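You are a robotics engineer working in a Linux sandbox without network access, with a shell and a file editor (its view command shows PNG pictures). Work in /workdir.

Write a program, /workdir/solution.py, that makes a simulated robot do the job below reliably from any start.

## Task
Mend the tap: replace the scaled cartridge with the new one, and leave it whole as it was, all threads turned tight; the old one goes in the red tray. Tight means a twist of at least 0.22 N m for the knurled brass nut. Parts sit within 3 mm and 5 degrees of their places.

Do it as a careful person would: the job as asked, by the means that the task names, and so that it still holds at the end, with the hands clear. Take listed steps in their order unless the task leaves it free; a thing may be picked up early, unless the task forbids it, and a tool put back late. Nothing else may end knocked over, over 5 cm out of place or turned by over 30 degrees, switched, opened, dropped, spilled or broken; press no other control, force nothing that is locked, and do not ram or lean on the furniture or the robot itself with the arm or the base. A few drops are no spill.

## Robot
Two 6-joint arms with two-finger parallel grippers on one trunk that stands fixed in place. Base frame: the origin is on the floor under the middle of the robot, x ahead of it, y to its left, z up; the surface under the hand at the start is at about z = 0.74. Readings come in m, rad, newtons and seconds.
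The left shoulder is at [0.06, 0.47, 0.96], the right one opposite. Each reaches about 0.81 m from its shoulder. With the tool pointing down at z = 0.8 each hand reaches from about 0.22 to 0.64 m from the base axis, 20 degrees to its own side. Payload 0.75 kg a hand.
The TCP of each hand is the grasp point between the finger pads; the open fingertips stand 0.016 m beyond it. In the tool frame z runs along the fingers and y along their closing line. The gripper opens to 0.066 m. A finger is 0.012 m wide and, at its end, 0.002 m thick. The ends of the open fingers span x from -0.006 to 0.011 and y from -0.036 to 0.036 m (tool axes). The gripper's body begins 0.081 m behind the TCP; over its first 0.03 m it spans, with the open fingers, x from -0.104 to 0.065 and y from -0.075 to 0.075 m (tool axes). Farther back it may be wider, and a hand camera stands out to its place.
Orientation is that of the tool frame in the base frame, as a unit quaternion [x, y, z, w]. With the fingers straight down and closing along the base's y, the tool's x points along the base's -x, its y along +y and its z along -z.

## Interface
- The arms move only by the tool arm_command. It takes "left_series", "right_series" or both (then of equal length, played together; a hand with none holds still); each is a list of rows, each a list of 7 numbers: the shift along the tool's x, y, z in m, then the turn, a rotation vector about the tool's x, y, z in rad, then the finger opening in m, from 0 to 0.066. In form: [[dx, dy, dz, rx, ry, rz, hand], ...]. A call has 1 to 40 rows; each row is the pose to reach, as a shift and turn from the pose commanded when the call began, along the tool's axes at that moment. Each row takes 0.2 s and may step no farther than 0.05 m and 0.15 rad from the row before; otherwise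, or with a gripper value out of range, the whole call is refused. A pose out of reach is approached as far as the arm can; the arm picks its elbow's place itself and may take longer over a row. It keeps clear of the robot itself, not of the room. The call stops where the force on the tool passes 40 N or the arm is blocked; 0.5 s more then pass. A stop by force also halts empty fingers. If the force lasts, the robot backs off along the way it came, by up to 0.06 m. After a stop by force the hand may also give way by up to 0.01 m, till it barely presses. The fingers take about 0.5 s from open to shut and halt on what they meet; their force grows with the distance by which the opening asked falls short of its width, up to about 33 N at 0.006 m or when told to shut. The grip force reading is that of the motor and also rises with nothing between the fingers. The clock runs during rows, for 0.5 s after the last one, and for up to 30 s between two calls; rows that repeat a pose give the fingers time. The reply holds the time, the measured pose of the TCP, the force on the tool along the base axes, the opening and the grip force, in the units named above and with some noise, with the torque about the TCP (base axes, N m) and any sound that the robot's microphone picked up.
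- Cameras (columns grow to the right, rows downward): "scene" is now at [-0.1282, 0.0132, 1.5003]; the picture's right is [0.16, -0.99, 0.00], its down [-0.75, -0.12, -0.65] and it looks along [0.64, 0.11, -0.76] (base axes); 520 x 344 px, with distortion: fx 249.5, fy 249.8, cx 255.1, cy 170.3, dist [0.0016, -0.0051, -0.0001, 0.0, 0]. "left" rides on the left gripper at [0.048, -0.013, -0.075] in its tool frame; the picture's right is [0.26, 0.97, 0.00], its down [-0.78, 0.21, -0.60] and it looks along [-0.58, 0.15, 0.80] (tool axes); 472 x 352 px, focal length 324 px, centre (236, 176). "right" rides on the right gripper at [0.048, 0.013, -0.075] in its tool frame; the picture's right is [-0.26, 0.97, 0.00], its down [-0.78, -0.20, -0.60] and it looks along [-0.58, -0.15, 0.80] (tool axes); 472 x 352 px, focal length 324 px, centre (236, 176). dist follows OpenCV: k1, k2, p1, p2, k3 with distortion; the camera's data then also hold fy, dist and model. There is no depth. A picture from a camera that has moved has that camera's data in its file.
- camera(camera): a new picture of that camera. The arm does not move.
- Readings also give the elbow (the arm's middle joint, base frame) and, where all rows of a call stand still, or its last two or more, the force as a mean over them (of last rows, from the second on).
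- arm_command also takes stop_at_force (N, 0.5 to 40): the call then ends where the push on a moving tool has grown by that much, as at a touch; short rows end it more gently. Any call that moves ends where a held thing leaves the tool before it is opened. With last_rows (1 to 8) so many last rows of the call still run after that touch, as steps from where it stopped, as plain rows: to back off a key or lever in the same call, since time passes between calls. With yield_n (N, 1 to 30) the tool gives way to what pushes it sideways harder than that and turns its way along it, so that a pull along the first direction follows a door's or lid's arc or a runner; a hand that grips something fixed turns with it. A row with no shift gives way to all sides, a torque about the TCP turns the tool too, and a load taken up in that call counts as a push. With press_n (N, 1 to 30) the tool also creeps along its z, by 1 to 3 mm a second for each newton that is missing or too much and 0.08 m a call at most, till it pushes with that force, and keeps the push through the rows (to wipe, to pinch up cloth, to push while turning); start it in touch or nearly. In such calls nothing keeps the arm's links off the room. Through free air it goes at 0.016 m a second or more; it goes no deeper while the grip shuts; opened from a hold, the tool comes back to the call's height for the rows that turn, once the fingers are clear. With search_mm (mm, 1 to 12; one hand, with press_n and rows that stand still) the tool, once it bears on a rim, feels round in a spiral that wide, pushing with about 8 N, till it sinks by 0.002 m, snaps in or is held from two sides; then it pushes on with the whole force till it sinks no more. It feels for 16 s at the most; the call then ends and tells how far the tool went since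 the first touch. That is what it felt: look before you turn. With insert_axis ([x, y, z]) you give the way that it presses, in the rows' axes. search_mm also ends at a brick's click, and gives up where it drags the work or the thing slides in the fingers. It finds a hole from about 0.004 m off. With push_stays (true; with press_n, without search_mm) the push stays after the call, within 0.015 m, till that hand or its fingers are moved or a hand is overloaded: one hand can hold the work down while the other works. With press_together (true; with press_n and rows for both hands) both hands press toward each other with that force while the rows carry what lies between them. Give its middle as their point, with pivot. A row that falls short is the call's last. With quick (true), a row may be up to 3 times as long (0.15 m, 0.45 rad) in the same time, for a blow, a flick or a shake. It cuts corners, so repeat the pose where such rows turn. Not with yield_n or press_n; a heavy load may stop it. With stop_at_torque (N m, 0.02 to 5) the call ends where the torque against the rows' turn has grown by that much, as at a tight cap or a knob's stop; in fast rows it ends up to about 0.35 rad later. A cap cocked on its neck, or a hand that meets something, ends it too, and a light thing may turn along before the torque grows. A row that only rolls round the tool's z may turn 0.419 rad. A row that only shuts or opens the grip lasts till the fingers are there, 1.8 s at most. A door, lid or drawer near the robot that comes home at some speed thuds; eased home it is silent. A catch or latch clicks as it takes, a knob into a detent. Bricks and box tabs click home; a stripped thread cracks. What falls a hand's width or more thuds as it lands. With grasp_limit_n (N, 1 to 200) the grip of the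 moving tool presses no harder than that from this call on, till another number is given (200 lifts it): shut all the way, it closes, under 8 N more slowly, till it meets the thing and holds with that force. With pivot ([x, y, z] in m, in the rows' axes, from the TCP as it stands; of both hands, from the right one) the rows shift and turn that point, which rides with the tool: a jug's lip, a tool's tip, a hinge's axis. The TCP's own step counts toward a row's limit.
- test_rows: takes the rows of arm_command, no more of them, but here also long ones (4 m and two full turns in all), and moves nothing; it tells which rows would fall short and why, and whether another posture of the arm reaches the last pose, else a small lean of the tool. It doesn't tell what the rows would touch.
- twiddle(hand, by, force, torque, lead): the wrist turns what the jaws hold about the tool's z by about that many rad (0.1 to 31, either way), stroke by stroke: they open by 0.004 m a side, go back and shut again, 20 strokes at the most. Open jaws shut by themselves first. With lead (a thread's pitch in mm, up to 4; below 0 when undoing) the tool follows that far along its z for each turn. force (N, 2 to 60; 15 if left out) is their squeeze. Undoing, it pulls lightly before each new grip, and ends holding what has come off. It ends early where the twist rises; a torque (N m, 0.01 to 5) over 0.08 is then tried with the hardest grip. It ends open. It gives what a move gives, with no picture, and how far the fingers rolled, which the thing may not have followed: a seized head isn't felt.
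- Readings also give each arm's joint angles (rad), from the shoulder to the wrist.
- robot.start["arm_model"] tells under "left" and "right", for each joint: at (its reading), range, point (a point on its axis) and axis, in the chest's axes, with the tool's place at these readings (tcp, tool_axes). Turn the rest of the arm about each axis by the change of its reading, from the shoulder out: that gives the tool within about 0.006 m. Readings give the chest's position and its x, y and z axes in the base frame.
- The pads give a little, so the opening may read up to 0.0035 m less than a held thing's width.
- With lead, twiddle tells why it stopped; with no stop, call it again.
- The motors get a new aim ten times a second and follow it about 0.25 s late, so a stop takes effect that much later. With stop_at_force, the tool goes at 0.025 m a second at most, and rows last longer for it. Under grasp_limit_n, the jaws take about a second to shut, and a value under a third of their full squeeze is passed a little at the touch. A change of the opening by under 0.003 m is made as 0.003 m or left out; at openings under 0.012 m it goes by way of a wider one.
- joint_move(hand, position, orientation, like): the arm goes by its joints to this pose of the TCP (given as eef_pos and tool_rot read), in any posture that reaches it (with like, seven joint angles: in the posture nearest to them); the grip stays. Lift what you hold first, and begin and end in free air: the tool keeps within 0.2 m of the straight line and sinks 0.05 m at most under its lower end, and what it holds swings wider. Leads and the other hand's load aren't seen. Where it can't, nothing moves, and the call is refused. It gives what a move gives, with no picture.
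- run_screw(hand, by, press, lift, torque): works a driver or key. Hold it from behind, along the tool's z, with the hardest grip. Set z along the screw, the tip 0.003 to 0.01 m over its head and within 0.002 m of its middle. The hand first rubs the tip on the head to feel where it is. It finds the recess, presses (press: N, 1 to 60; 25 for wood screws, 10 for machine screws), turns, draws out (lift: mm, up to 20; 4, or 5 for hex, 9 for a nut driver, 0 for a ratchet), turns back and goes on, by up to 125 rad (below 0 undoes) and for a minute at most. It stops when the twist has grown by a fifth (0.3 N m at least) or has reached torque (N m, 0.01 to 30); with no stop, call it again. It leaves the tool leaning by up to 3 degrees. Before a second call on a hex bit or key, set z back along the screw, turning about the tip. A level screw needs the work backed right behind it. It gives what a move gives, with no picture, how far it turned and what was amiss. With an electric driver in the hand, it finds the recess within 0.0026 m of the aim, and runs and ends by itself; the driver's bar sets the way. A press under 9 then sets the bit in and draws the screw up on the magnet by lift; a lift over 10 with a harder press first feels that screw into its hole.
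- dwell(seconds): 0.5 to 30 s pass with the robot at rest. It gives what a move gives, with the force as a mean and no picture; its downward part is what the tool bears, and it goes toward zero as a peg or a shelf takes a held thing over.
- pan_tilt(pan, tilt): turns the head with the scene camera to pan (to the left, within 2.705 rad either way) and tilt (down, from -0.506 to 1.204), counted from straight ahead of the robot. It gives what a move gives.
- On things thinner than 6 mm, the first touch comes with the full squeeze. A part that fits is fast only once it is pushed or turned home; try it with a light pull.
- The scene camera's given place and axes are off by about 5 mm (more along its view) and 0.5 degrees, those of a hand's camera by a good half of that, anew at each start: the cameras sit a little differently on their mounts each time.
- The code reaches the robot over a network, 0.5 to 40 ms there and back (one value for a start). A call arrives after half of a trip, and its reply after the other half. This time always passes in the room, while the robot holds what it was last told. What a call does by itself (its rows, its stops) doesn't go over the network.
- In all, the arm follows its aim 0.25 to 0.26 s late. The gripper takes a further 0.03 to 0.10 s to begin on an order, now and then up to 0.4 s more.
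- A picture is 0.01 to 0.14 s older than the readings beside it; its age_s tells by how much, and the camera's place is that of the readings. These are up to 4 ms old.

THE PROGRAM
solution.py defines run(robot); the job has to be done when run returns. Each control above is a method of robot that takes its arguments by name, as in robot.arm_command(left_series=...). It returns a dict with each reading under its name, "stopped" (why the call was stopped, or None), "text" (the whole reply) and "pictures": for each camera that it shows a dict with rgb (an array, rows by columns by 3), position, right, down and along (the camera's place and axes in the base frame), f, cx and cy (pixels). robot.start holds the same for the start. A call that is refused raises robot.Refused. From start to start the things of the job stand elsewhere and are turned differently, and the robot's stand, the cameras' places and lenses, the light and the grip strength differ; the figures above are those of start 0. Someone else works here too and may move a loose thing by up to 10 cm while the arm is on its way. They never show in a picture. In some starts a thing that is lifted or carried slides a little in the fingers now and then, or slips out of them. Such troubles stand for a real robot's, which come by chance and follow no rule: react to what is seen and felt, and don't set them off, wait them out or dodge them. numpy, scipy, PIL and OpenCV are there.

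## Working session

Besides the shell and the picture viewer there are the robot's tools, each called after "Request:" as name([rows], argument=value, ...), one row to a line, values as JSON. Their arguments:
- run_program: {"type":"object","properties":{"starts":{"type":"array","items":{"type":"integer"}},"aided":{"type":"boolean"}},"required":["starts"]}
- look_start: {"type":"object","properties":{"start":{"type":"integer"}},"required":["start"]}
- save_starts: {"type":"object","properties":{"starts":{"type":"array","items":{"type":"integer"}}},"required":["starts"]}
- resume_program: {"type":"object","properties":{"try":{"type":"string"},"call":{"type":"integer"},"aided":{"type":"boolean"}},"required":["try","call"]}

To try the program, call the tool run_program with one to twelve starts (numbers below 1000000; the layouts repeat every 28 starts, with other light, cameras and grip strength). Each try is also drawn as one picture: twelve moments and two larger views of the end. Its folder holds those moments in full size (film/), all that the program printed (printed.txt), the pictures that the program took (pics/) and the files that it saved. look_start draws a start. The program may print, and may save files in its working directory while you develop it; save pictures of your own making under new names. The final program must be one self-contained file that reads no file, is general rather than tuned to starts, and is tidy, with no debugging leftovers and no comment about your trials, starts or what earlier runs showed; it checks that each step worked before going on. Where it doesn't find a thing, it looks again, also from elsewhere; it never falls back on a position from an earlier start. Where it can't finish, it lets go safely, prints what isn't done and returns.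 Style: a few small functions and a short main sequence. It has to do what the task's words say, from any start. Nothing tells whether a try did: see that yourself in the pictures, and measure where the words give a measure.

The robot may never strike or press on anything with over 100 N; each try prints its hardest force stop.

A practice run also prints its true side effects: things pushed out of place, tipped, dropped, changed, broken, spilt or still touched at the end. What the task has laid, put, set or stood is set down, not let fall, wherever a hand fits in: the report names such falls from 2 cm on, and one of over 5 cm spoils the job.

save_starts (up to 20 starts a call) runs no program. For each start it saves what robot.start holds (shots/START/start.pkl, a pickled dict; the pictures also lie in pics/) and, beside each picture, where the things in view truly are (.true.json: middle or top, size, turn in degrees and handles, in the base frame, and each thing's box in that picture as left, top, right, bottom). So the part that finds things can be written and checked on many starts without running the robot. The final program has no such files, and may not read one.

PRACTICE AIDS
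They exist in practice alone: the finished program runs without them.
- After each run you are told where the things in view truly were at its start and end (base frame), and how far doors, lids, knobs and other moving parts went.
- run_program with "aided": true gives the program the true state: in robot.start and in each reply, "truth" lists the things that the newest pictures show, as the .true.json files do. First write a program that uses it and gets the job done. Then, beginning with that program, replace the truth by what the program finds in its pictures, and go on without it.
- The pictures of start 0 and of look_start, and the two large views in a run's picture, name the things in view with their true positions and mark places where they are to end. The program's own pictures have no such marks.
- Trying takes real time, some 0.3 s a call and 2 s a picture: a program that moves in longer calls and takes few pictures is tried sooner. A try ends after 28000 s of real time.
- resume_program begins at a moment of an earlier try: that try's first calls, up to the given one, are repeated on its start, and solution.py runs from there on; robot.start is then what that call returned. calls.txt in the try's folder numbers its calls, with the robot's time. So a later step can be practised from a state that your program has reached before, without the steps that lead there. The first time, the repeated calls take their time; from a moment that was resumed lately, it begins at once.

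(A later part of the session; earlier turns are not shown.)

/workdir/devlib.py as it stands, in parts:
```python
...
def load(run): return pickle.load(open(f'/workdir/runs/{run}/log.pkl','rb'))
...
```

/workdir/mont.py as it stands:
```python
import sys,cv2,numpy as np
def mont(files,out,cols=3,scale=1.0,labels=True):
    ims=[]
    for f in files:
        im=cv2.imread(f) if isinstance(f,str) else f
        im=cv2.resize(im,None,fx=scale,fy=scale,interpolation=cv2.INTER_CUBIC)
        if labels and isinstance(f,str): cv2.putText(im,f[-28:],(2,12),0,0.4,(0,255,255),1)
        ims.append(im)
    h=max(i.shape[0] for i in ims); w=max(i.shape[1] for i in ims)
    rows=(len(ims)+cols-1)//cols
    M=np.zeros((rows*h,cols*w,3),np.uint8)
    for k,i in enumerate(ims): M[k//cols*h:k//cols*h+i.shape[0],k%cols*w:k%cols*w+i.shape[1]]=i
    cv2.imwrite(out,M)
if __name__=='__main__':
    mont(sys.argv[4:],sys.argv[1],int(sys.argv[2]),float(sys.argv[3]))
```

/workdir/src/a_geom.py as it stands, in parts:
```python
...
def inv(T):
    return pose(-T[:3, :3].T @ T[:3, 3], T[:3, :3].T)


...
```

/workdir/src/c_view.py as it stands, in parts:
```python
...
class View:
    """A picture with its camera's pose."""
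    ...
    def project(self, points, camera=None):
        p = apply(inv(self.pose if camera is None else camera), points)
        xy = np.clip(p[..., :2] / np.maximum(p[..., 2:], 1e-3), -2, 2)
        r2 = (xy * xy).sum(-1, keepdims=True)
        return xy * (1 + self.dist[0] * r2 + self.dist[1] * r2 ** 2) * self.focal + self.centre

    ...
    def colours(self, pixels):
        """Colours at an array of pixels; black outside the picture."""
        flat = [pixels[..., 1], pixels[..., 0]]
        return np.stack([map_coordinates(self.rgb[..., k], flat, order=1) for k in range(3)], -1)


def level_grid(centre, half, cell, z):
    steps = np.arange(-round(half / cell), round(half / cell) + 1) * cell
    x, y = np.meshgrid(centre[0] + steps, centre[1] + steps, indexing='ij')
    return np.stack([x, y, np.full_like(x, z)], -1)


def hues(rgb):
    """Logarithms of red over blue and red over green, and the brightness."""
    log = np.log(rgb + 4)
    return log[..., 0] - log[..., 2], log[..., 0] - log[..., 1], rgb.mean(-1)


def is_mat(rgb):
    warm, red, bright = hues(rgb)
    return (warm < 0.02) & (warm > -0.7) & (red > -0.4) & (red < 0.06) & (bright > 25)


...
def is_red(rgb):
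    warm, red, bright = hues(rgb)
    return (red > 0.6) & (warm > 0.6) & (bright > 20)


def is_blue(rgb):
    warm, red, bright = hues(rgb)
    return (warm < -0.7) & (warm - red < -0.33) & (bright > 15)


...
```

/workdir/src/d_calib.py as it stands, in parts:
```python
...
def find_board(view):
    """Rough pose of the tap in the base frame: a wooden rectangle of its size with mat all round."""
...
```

View /workdir/v/a.png

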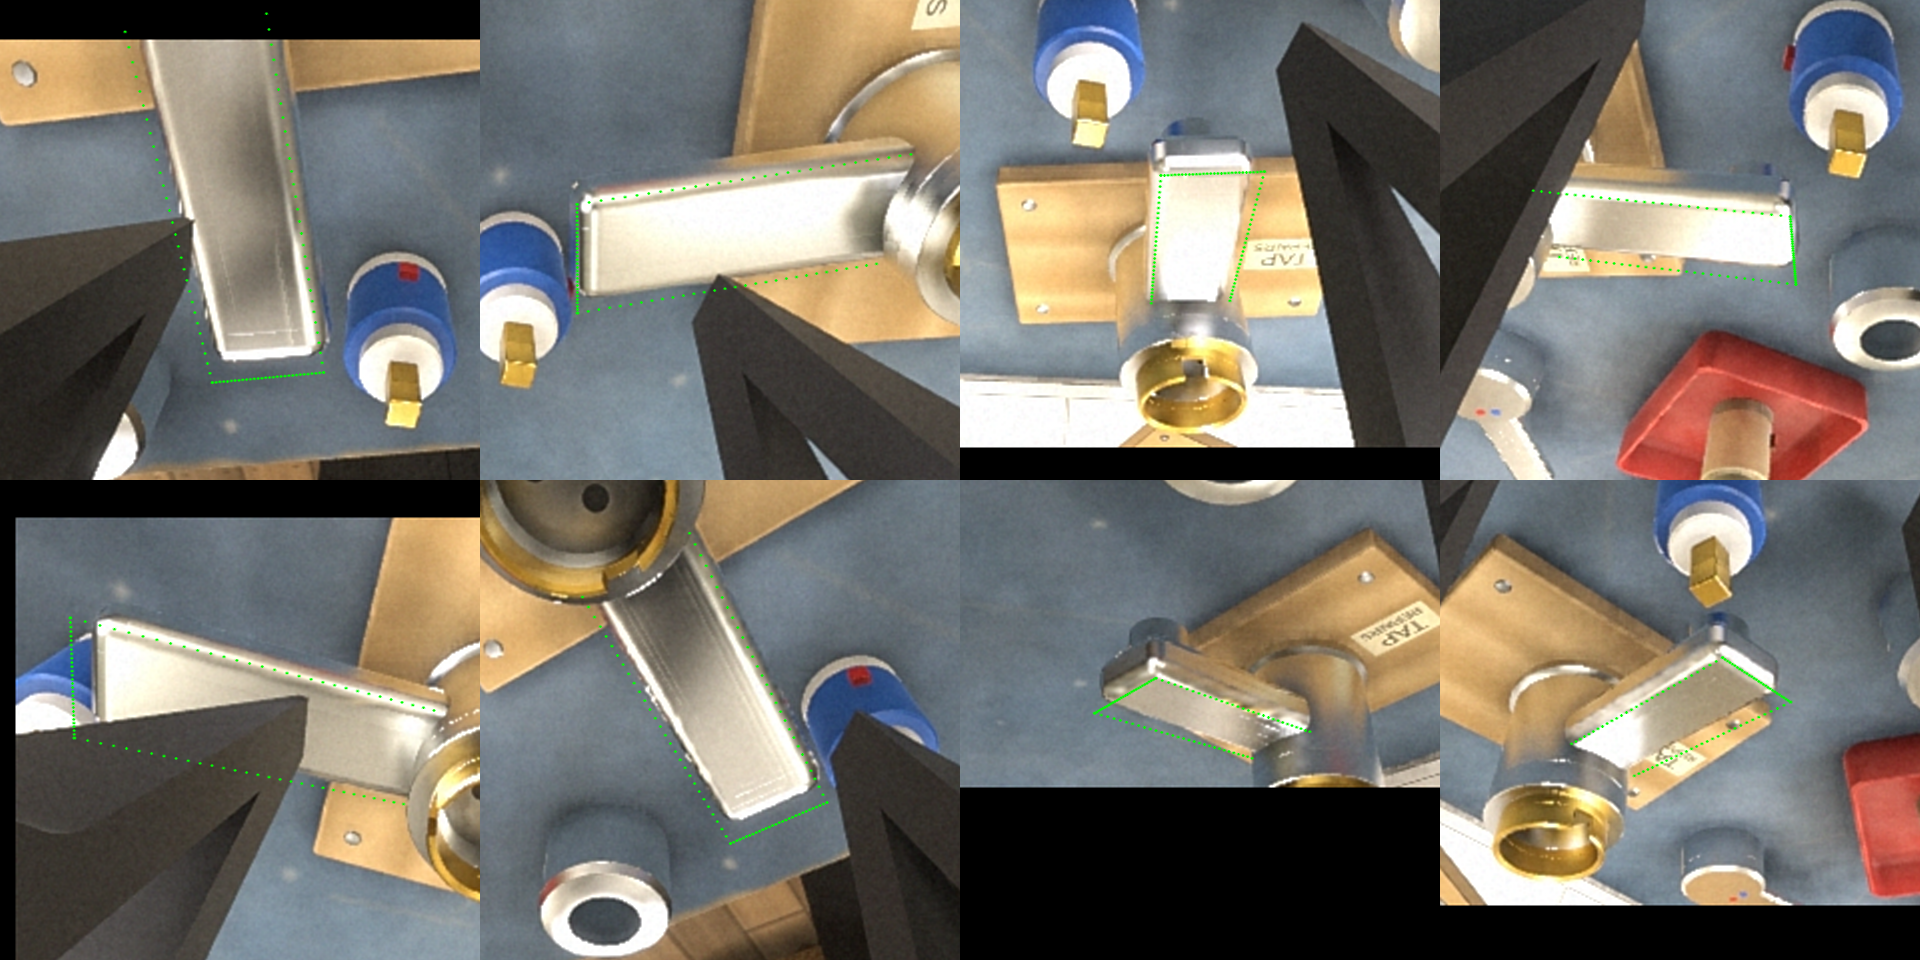

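```bash
cd /workdir && sed -n 1,95p runs/022_start0/printed.txt | cut -c1-60 | awk '{printf "%s %s | ", $1,$2; if (NR%10==0) print ""}'; echo; grep -v "^ " runs/020_start0/printed.txt | tail -22 | cut -c1-330; tail -5 runs/020_start0/calls.txt | cut -c1-200; grep -v "^ " runs/021_start0/printed.txt | tail -18 | cut -c1-130
```

```text
([0.0, 0.0, | ([0.0, 0.0, | ([0.0, 0.0, | shut t531.8 | -0.11 0.06 | -0.23 0.15 | -0.35 0.26 | -0.34 0.26 | -0.41 0.66 | -0.41 1.08 | 
-0.42 1.44 | -0.33 2.33 | -0.22 3.49 | -0.19 3.48 | -0.19 4.09 | -0.23 4.64 | -0.25 5.11 | -0.26 5.57 | -0.26 5.94 | -0.29 6.49 | 
-0.11 24.35 | 0.05 24.04 | 0.06 23.31 | 0.09 23.05 | 0.07 22.27 | 0.1 21.56 | 0.08 20.86 | 0.13 20.24 | 0.1 19.55 | 0.09 18.88 | 
0.12 18.26 | 0.12 17.7 | 0.16 16.89 | 0.15 16.41 | 0.22 15.84 | 0.22 15.36 | 0.27 14.91 | 0.33 14.21 | 0.35 13.64 | 0.37 13.2 | 
0.43 12.56 | 0.46 11.8 | 0.47 11.23 | 0.51 10.63 | 0.51 10.05 | 0.53 9.57 | 0.4 8.41 | 0.57 8.13 | 0.58 7.48 | 0.6 7.08 | 
0.6 6.45 | 0.6 5.88 | 0.54 4.74 | 0.53 4.2 | 0.56 3.35 | 0.54 2.83 | 0.57 2.04 | 0.3 0.31 | 0.21 -0.86 | 0.32 -1.18 | 
0.33 -1.66 | 0.39 -2.35 | 0.37 -2.93 | 0.44 -3.27 | 0.39 -4.18 | 0.37 -5.0 | 0.41 -5.43 | 0.44 -6.05 | 0.48 -6.72 | 0.48 -7.52 | 
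0.51 -7.63 | 0.36 -7.63 | 0.23 -7.63 | 0.05 -7.65 | -0.05 -7.65 | -0.18 -7.51 | -0.21 -7.06 | -0.27 -6.24 | -0.29 -5.87 | -0.16 -4.73 | 
-0.23 -4.42 | -0.19 -3.17 | -0.18 -2.81 | -0.25 -2.33 | -0.25 -1.67 | -0.29 -1.19 | -0.34 -0.64 | -0.4 -0.08 | -0.45 0.41 | -0.44 0.86 | 
-0.42 2.01 | 
roll t380.3 p[ 0.8 -1.2 97.6] tilt[ 0.3 -0.1] yaw-82.7 F[-9.3 13.   1. ] M[-0.45  0.18  0.07] w45.6 ff33.6
roll t383.2 p[ 0.7 -1.2 96.9] tilt[ 0.4 -0.2] yaw-142.4 F[ 10.3 -13.3  10.6] M[0.3  0.27 0.05] w45.6 ff33.1
roll t386.1 p[ 0.5 -0.9 96.5] tilt[ 0.2 -0.2] yaw158.0 F[ 2.4 -2.3  5.8] M[-0.37  0.05  0.07] w45.6 ff33.1
cen t393.0 p[ 1.1 -0.8 99.7] tilt[ 0.2 -0.2] yaw94.6 F[ 12.2 -15.5  -2.6] M[0.21 0.21 0.06] w59.6 ff0.0 err[ 1.1 -0.8  1.7] [-0.2 -0.2  0. ]
shut t394.4 p[ 1.  -0.9 99.9] tilt[ 0.1 -0.3] yaw94.5 F[  7.  -11.1   0.6] M[-0.02 -0.25  0.  ] w45.9 ff32.8
roll t397.3 p[ 0.9 -0.9 99.7] tilt[ 0.1 -0.2] yaw35.2 F[ 0.9 -2.3 -0.6] M[-0.38 -0.37  0.08] w45.9 ff32.4
roll t400.2 p[ 1.  -0.6 99.5] tilt[ 0.1 -0.2] yaw-24.7 F[ 0.5 -2.   0. ] M[-0.05 -0.29  0.05] w45.6 ff32.9
roll t403.1 p[ 1.1 -0.5 99.5] tilt[ 0.1 -0.2] yaw-84.1 F[ 1.3 -2.3 -1.4] M[-0.06 -0.21  0.08] w45.6 ff32.6
roll t406.0 p[  1.5  -0.5 100.1] tilt[ 0.2 -0.2] yaw-143.7 F[  7.9 -10.    0.2] M[-0.08 -0.18  0.06] w45.6 ff31.9
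roll t408.9 p[  1.3  -0.9 100.1] tilt[ 0.2 -0.3] yaw156.7 F[ 2.  -3.7 -5.2] M[0.24 0.11 0.1 ] w45.6 ff32.3
cen t415.4 p[  0.9  -0.6 101.3] tilt[ 0.1 -0.2] yaw95.5 F[ 5.8 -6.7 -2.9] M[ 0.18  0.11 -0.03] w59.6 ff0.0 err[ 0.9 -0.6  3.3] [-0.2 -0.1  0.2]
shut t416.8 p[  1.   -1.4 101.5] tilt[ 0.3 -0.5] yaw95.5 F[-7.5  8.8 -6.1] M[-0.22 -0.25 -0.02] w46.2 ff33.1
roll t419.6 p[  0.1  -1.5 101.2] tilt[ 0.2 -0.4] yaw36.3 F[ 3.3 -3.  -3.2] M[-0.35 -0.06  0.1 ] w46.2 ff33.2
roll t422.6 p[  0.1  -0.6 101. ] tilt[ 0.1 -0.3] yaw-23.1 F[ 10.3 -11.7   0.1] M[0.02 0.24 0.03] w46.2 ff32.9
roll t425.5 p[  0.9   0.1 101.1] tilt[ 0.1 -0.4] yaw-82.5 F[ 2.1 -2.9  0.5] M[-0.22  0.3   0.09] w46.2 ff33.3
roll t427.3 p[  1.2   0.1 101.5] tilt[ 0.2 -0.4] yaw-105.4 F[ 7.7 -9.5  3.8] M[ 0.38  0.28 -0.29] w45.6 ff31.2 stopped in row 5 (left hand): the torque grew by the amount asked; the commanded pose is now the measured one
CP nut_stop 287
more t428.2 p[  1.2   0.1 101.5] tilt[ 0.2 -0.4] yaw-105.4 F[-9.   9.6  0. ] M[-0.37 -0.35  0.02] w45.6 ff31.1
more t429.1 p[  1.2   0.  101.6] tilt[ 0.3 -0.4] yaw-105.5 F[-8.6  9.5  1.1] M[-0.29 -0.24  0.48] w45.6 ff31.4
more t430.0 p[  1.3   0.6 101.6] tilt[ 0.2 -0.3] yaw-106.9 F[-8.2  9.4 -0.1] M[-0.23 -0.17  0.58] w45.6 ff30.9
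up t436.8 p[ -0.5  -1.6 175.9] tilt[ 0.3 -0.3] yaw-0.3 F[  8.7 -10.3  -0.6] M[ 0.14 -0.02 -0.02] w59.6 ff0.0
CP nut_on 294
290 430.0 s arm_command
291 431.7 s arm_command
292 432.5 s joint_move
293 436.8 s arm_command
294 436.8 s camera
push t509.6 p[  0.4  -0.9 148.6] tilt[0.  0.1] yaw-0.2 F[ 15.1 -18.4   0. ] M[ 0.24  0.17 -0.01] w46.8 ff32.9 err[ 0.4 -0.9  0.6] 
push t510.7 p[  0.3  -0.7 145.6] tilt[0.  0.1] yaw0.1 F[ 14.5 -18.5   0.2] M[ 0.21  0.19 -0.02] w46.8 ff33.2 err[ 0.3 -0.7  0.6] [
push t511.8 p[  0.4  -0.4 139.8] tilt[-0.  -0.1] yaw0.1 F[ 3.1 -4.5 -5.9] M[-0.23 -0.21  0.  ] w46.8 ff33.2 err[ 0.4 -0.4 -2.2] [-
push t513.0 p[  0.4  -0.4 139.8] tilt[-0.  -0.1] yaw0.1 F[ 14.1 -17.5  -0.4] M[0.25 0.22 0.03] w46.8 ff32.7 err[ 0.4 -0.4  0.8] [-
push t514.1 p[  1.6  -0.7 139.3] tilt[ 0.1 -0.3] yaw0.1 F[ 11.7 -16.3  -0.7] M[0.21 0.19 0.04] w46.8 ff32.9 err[ 1.6 -0.7  3.3] [-
push t515.2 p[  1.2  -0.6 134.2] tilt[ 0.3 -0.3] yaw0.1 F[ 10.6 -12.7  14.5] M[0.35 0.21 0.  ] w46.8 ff33.5 err[ 1.2 -0.6  1.2] [-
push t516.3 p[  1.3  -0.9 134.1] tilt[ 0.4 -0.4] yaw0.1 F[ 8.5 -9.7 13.9] M[ 0.38  0.21 -0.02] w46.8 ff33.1 err[ 1.3 -0.9  4.1] [-
push t517.4 p[  1.3  -1.  134.2] tilt[ 0.5 -0.4] yaw-0.0 F[ 0.3  0.9 13.2] M[0.1  0.08 0.02] w46.8 ff33.0 err[ 1.3 -1.   7.2] [-0.
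push t518.5 p[  1.4  -1.1 134.1] tilt[ 0.5 -0.4] yaw-0.0 F[ 5.2 -4.5 17.1] M[0.39 0.34 0.04] w46.8 ff32.9 err[ 1.4 -1.1 10.1] [-0.
push t519.6 p[  1.7  -1.2 133.9] tilt[ 0.6 -0.5] yaw-0.0 F[ 6.1 -6.4 20.3] M[0.41 0.3  0.01] w46.8 ff33.1 err[ 1.7 -1.2 12.9] [-0.
push t520.8 p[  1.6  -0.7 132.1] tilt[ 0.6 -0.4] yaw-0.1 F[ 1.6  0.8 20.8] M[0.2  0.14 0.06] w46.8 ff32.9 err[ 1.6 -0.7 14.1] [-0.
push t521.9 p[  1.7  -0.7 131.7] tilt[ 0.7 -0.4] yaw-0.2 F[ 1.7 -2.  21.1] M[ 0.54  0.21 -0.01] w46.8 ff33.1 err[ 1.7 -0.7 16.7] [
push t523.0 p[  1.7  -0.8 131.7] tilt[ 0.7 -0.4] yaw-0.2 F[-1.   3.5 22.1] M[ 0.55  0.31 -0.06] w46.8 ff33.0 err[ 1.7 -0.8 19.7] [
push t524.1 p[  2.7  -0.7 127.6] tilt[ 0.9 -0.7] yaw-0.1 F[ 3.5 -1.5 24.1] M[0.57 0.35 0.  ] w46.5 ff31.5 err[ 2.7 -0.7 18.6] [-0.
push t525.2 p[  2.9  -0.7 126.5] tilt[ 0.9 -0.8] yaw-0.1 F[ 3.1 -2.  25.6] M[ 0.65  0.35 -0.01] w46.5 ff31.9 err[ 2.9 -0.7 20.5] [
push t526.3 p[  2.9  -0.6 126. ] tilt[ 1.  -0.9] yaw-0.0 F[ 1.2  0.6 26.2] M[ 0.59  0.34 -0.06] w46.5 ff32.0 err[ 2.9 -0.6 23. ] [
up t530.5 p[ -1.2  -0.4 177.5] tilt[-0.2  0.2] yaw-0.0 F[-12.5  15.7  -4.1] M[-0.27 -0.12 -0.03] w65.5 ff0.0
CP lever_on 371
```

```bash
cd /workdir && export OMP_NUM_THREADS=1 && cat > t14.py <<'E'
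from devlib import *
ims=[]
for s in range(0,28):
    st=pickle.load(open(f'shots/{s}/start.pkl','rb')); v=View(st['pictures']['scene']); tap=find_board(v)
    if tap is None: print(s,'no board'); continue
    v.pose=inv(tap)@v.pose
    g=level_grid((0,0),0.44,0.004,0); rgb=v.colours(v.project(g))
    ring=(abs(g[...,0])<0.07)&(abs(g[...,1])>0.085)&(abs(g[...,1])<0.11)
    w,r,b=hues(cv2.GaussianBlur(rgb,(0,0),0.7)); m=is_mat(rgb)&ring
    w0,r0,b0=np.median(w[m]),np.median(r[m]),np.median(b[m])
    mat=(abs(w-w0)<0.16)&(abs(r-r0)<0.09)&(b>0.45*b0)&(b<1.6*b0)
    paper=(b>1.45*b0)&(w<0.35)&(w>w0+0.1)
    print(s,round(w0,2),round(r0,2),round(b0), np.percentile(b[g[...,0]>0.15],80).round())
    a=rgb[...,::-1].astype(np.uint8); o=a.copy(); o[mat]=(0,140,0); o[paper]=(255,0,255); o[is_red(rgb)]=(0,0,255); o[is_blue(rgb)]=(255,128,0)
    ims.append(np.r_[a[50:190][::-1,::-1],o[50:190][::-1,::-1]])
mont(ims,'v/a.png',7,1.25)
E
python3 t14.py
```

```text
0 -0.18 -0.11 112 229.0
1 -0.23 -0.14 85 178.0
2 -0.18 -0.09 103 237.0
3 -0.25 -0.13 88 168.0
4 -0.18 -0.1 78 188.0
5 -0.19 -0.09 114 235.0
6 -0.04 -0.03 98 171.0
7 -0.1 -0.09 91 213.0
8 -0.2 -0.1 106 220.0
9 -0.2 -0.07 102 245.0
10 -0.21 -0.09 122 200.0
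11 no board
12 -0.16 -0.09 109 188.0
13 -0.08 -0.07 92 188.0
14 -0.21 -0.12 110 235.0
15 -0.05 -0.02 93 166.0
16 -0.1 -0.05 118 250.0
17 -0.17 -0.1 94 195.0
18 -0.21 -0.12 110 248.0
19 no board
20 -0.23 -0.1 89 196.0
21 -0.3 -0.12 85 151.0
22 -0.17 -0.09 96 199.0
23 -0.06 -0.03 109 194.0
24 -0.18 -0.11 100 195.0
25 -0.08 -0.05 105 230.0
26 -0.24 -0.11 105 233.0
27 -0.14 -0.11 108 175.0
```

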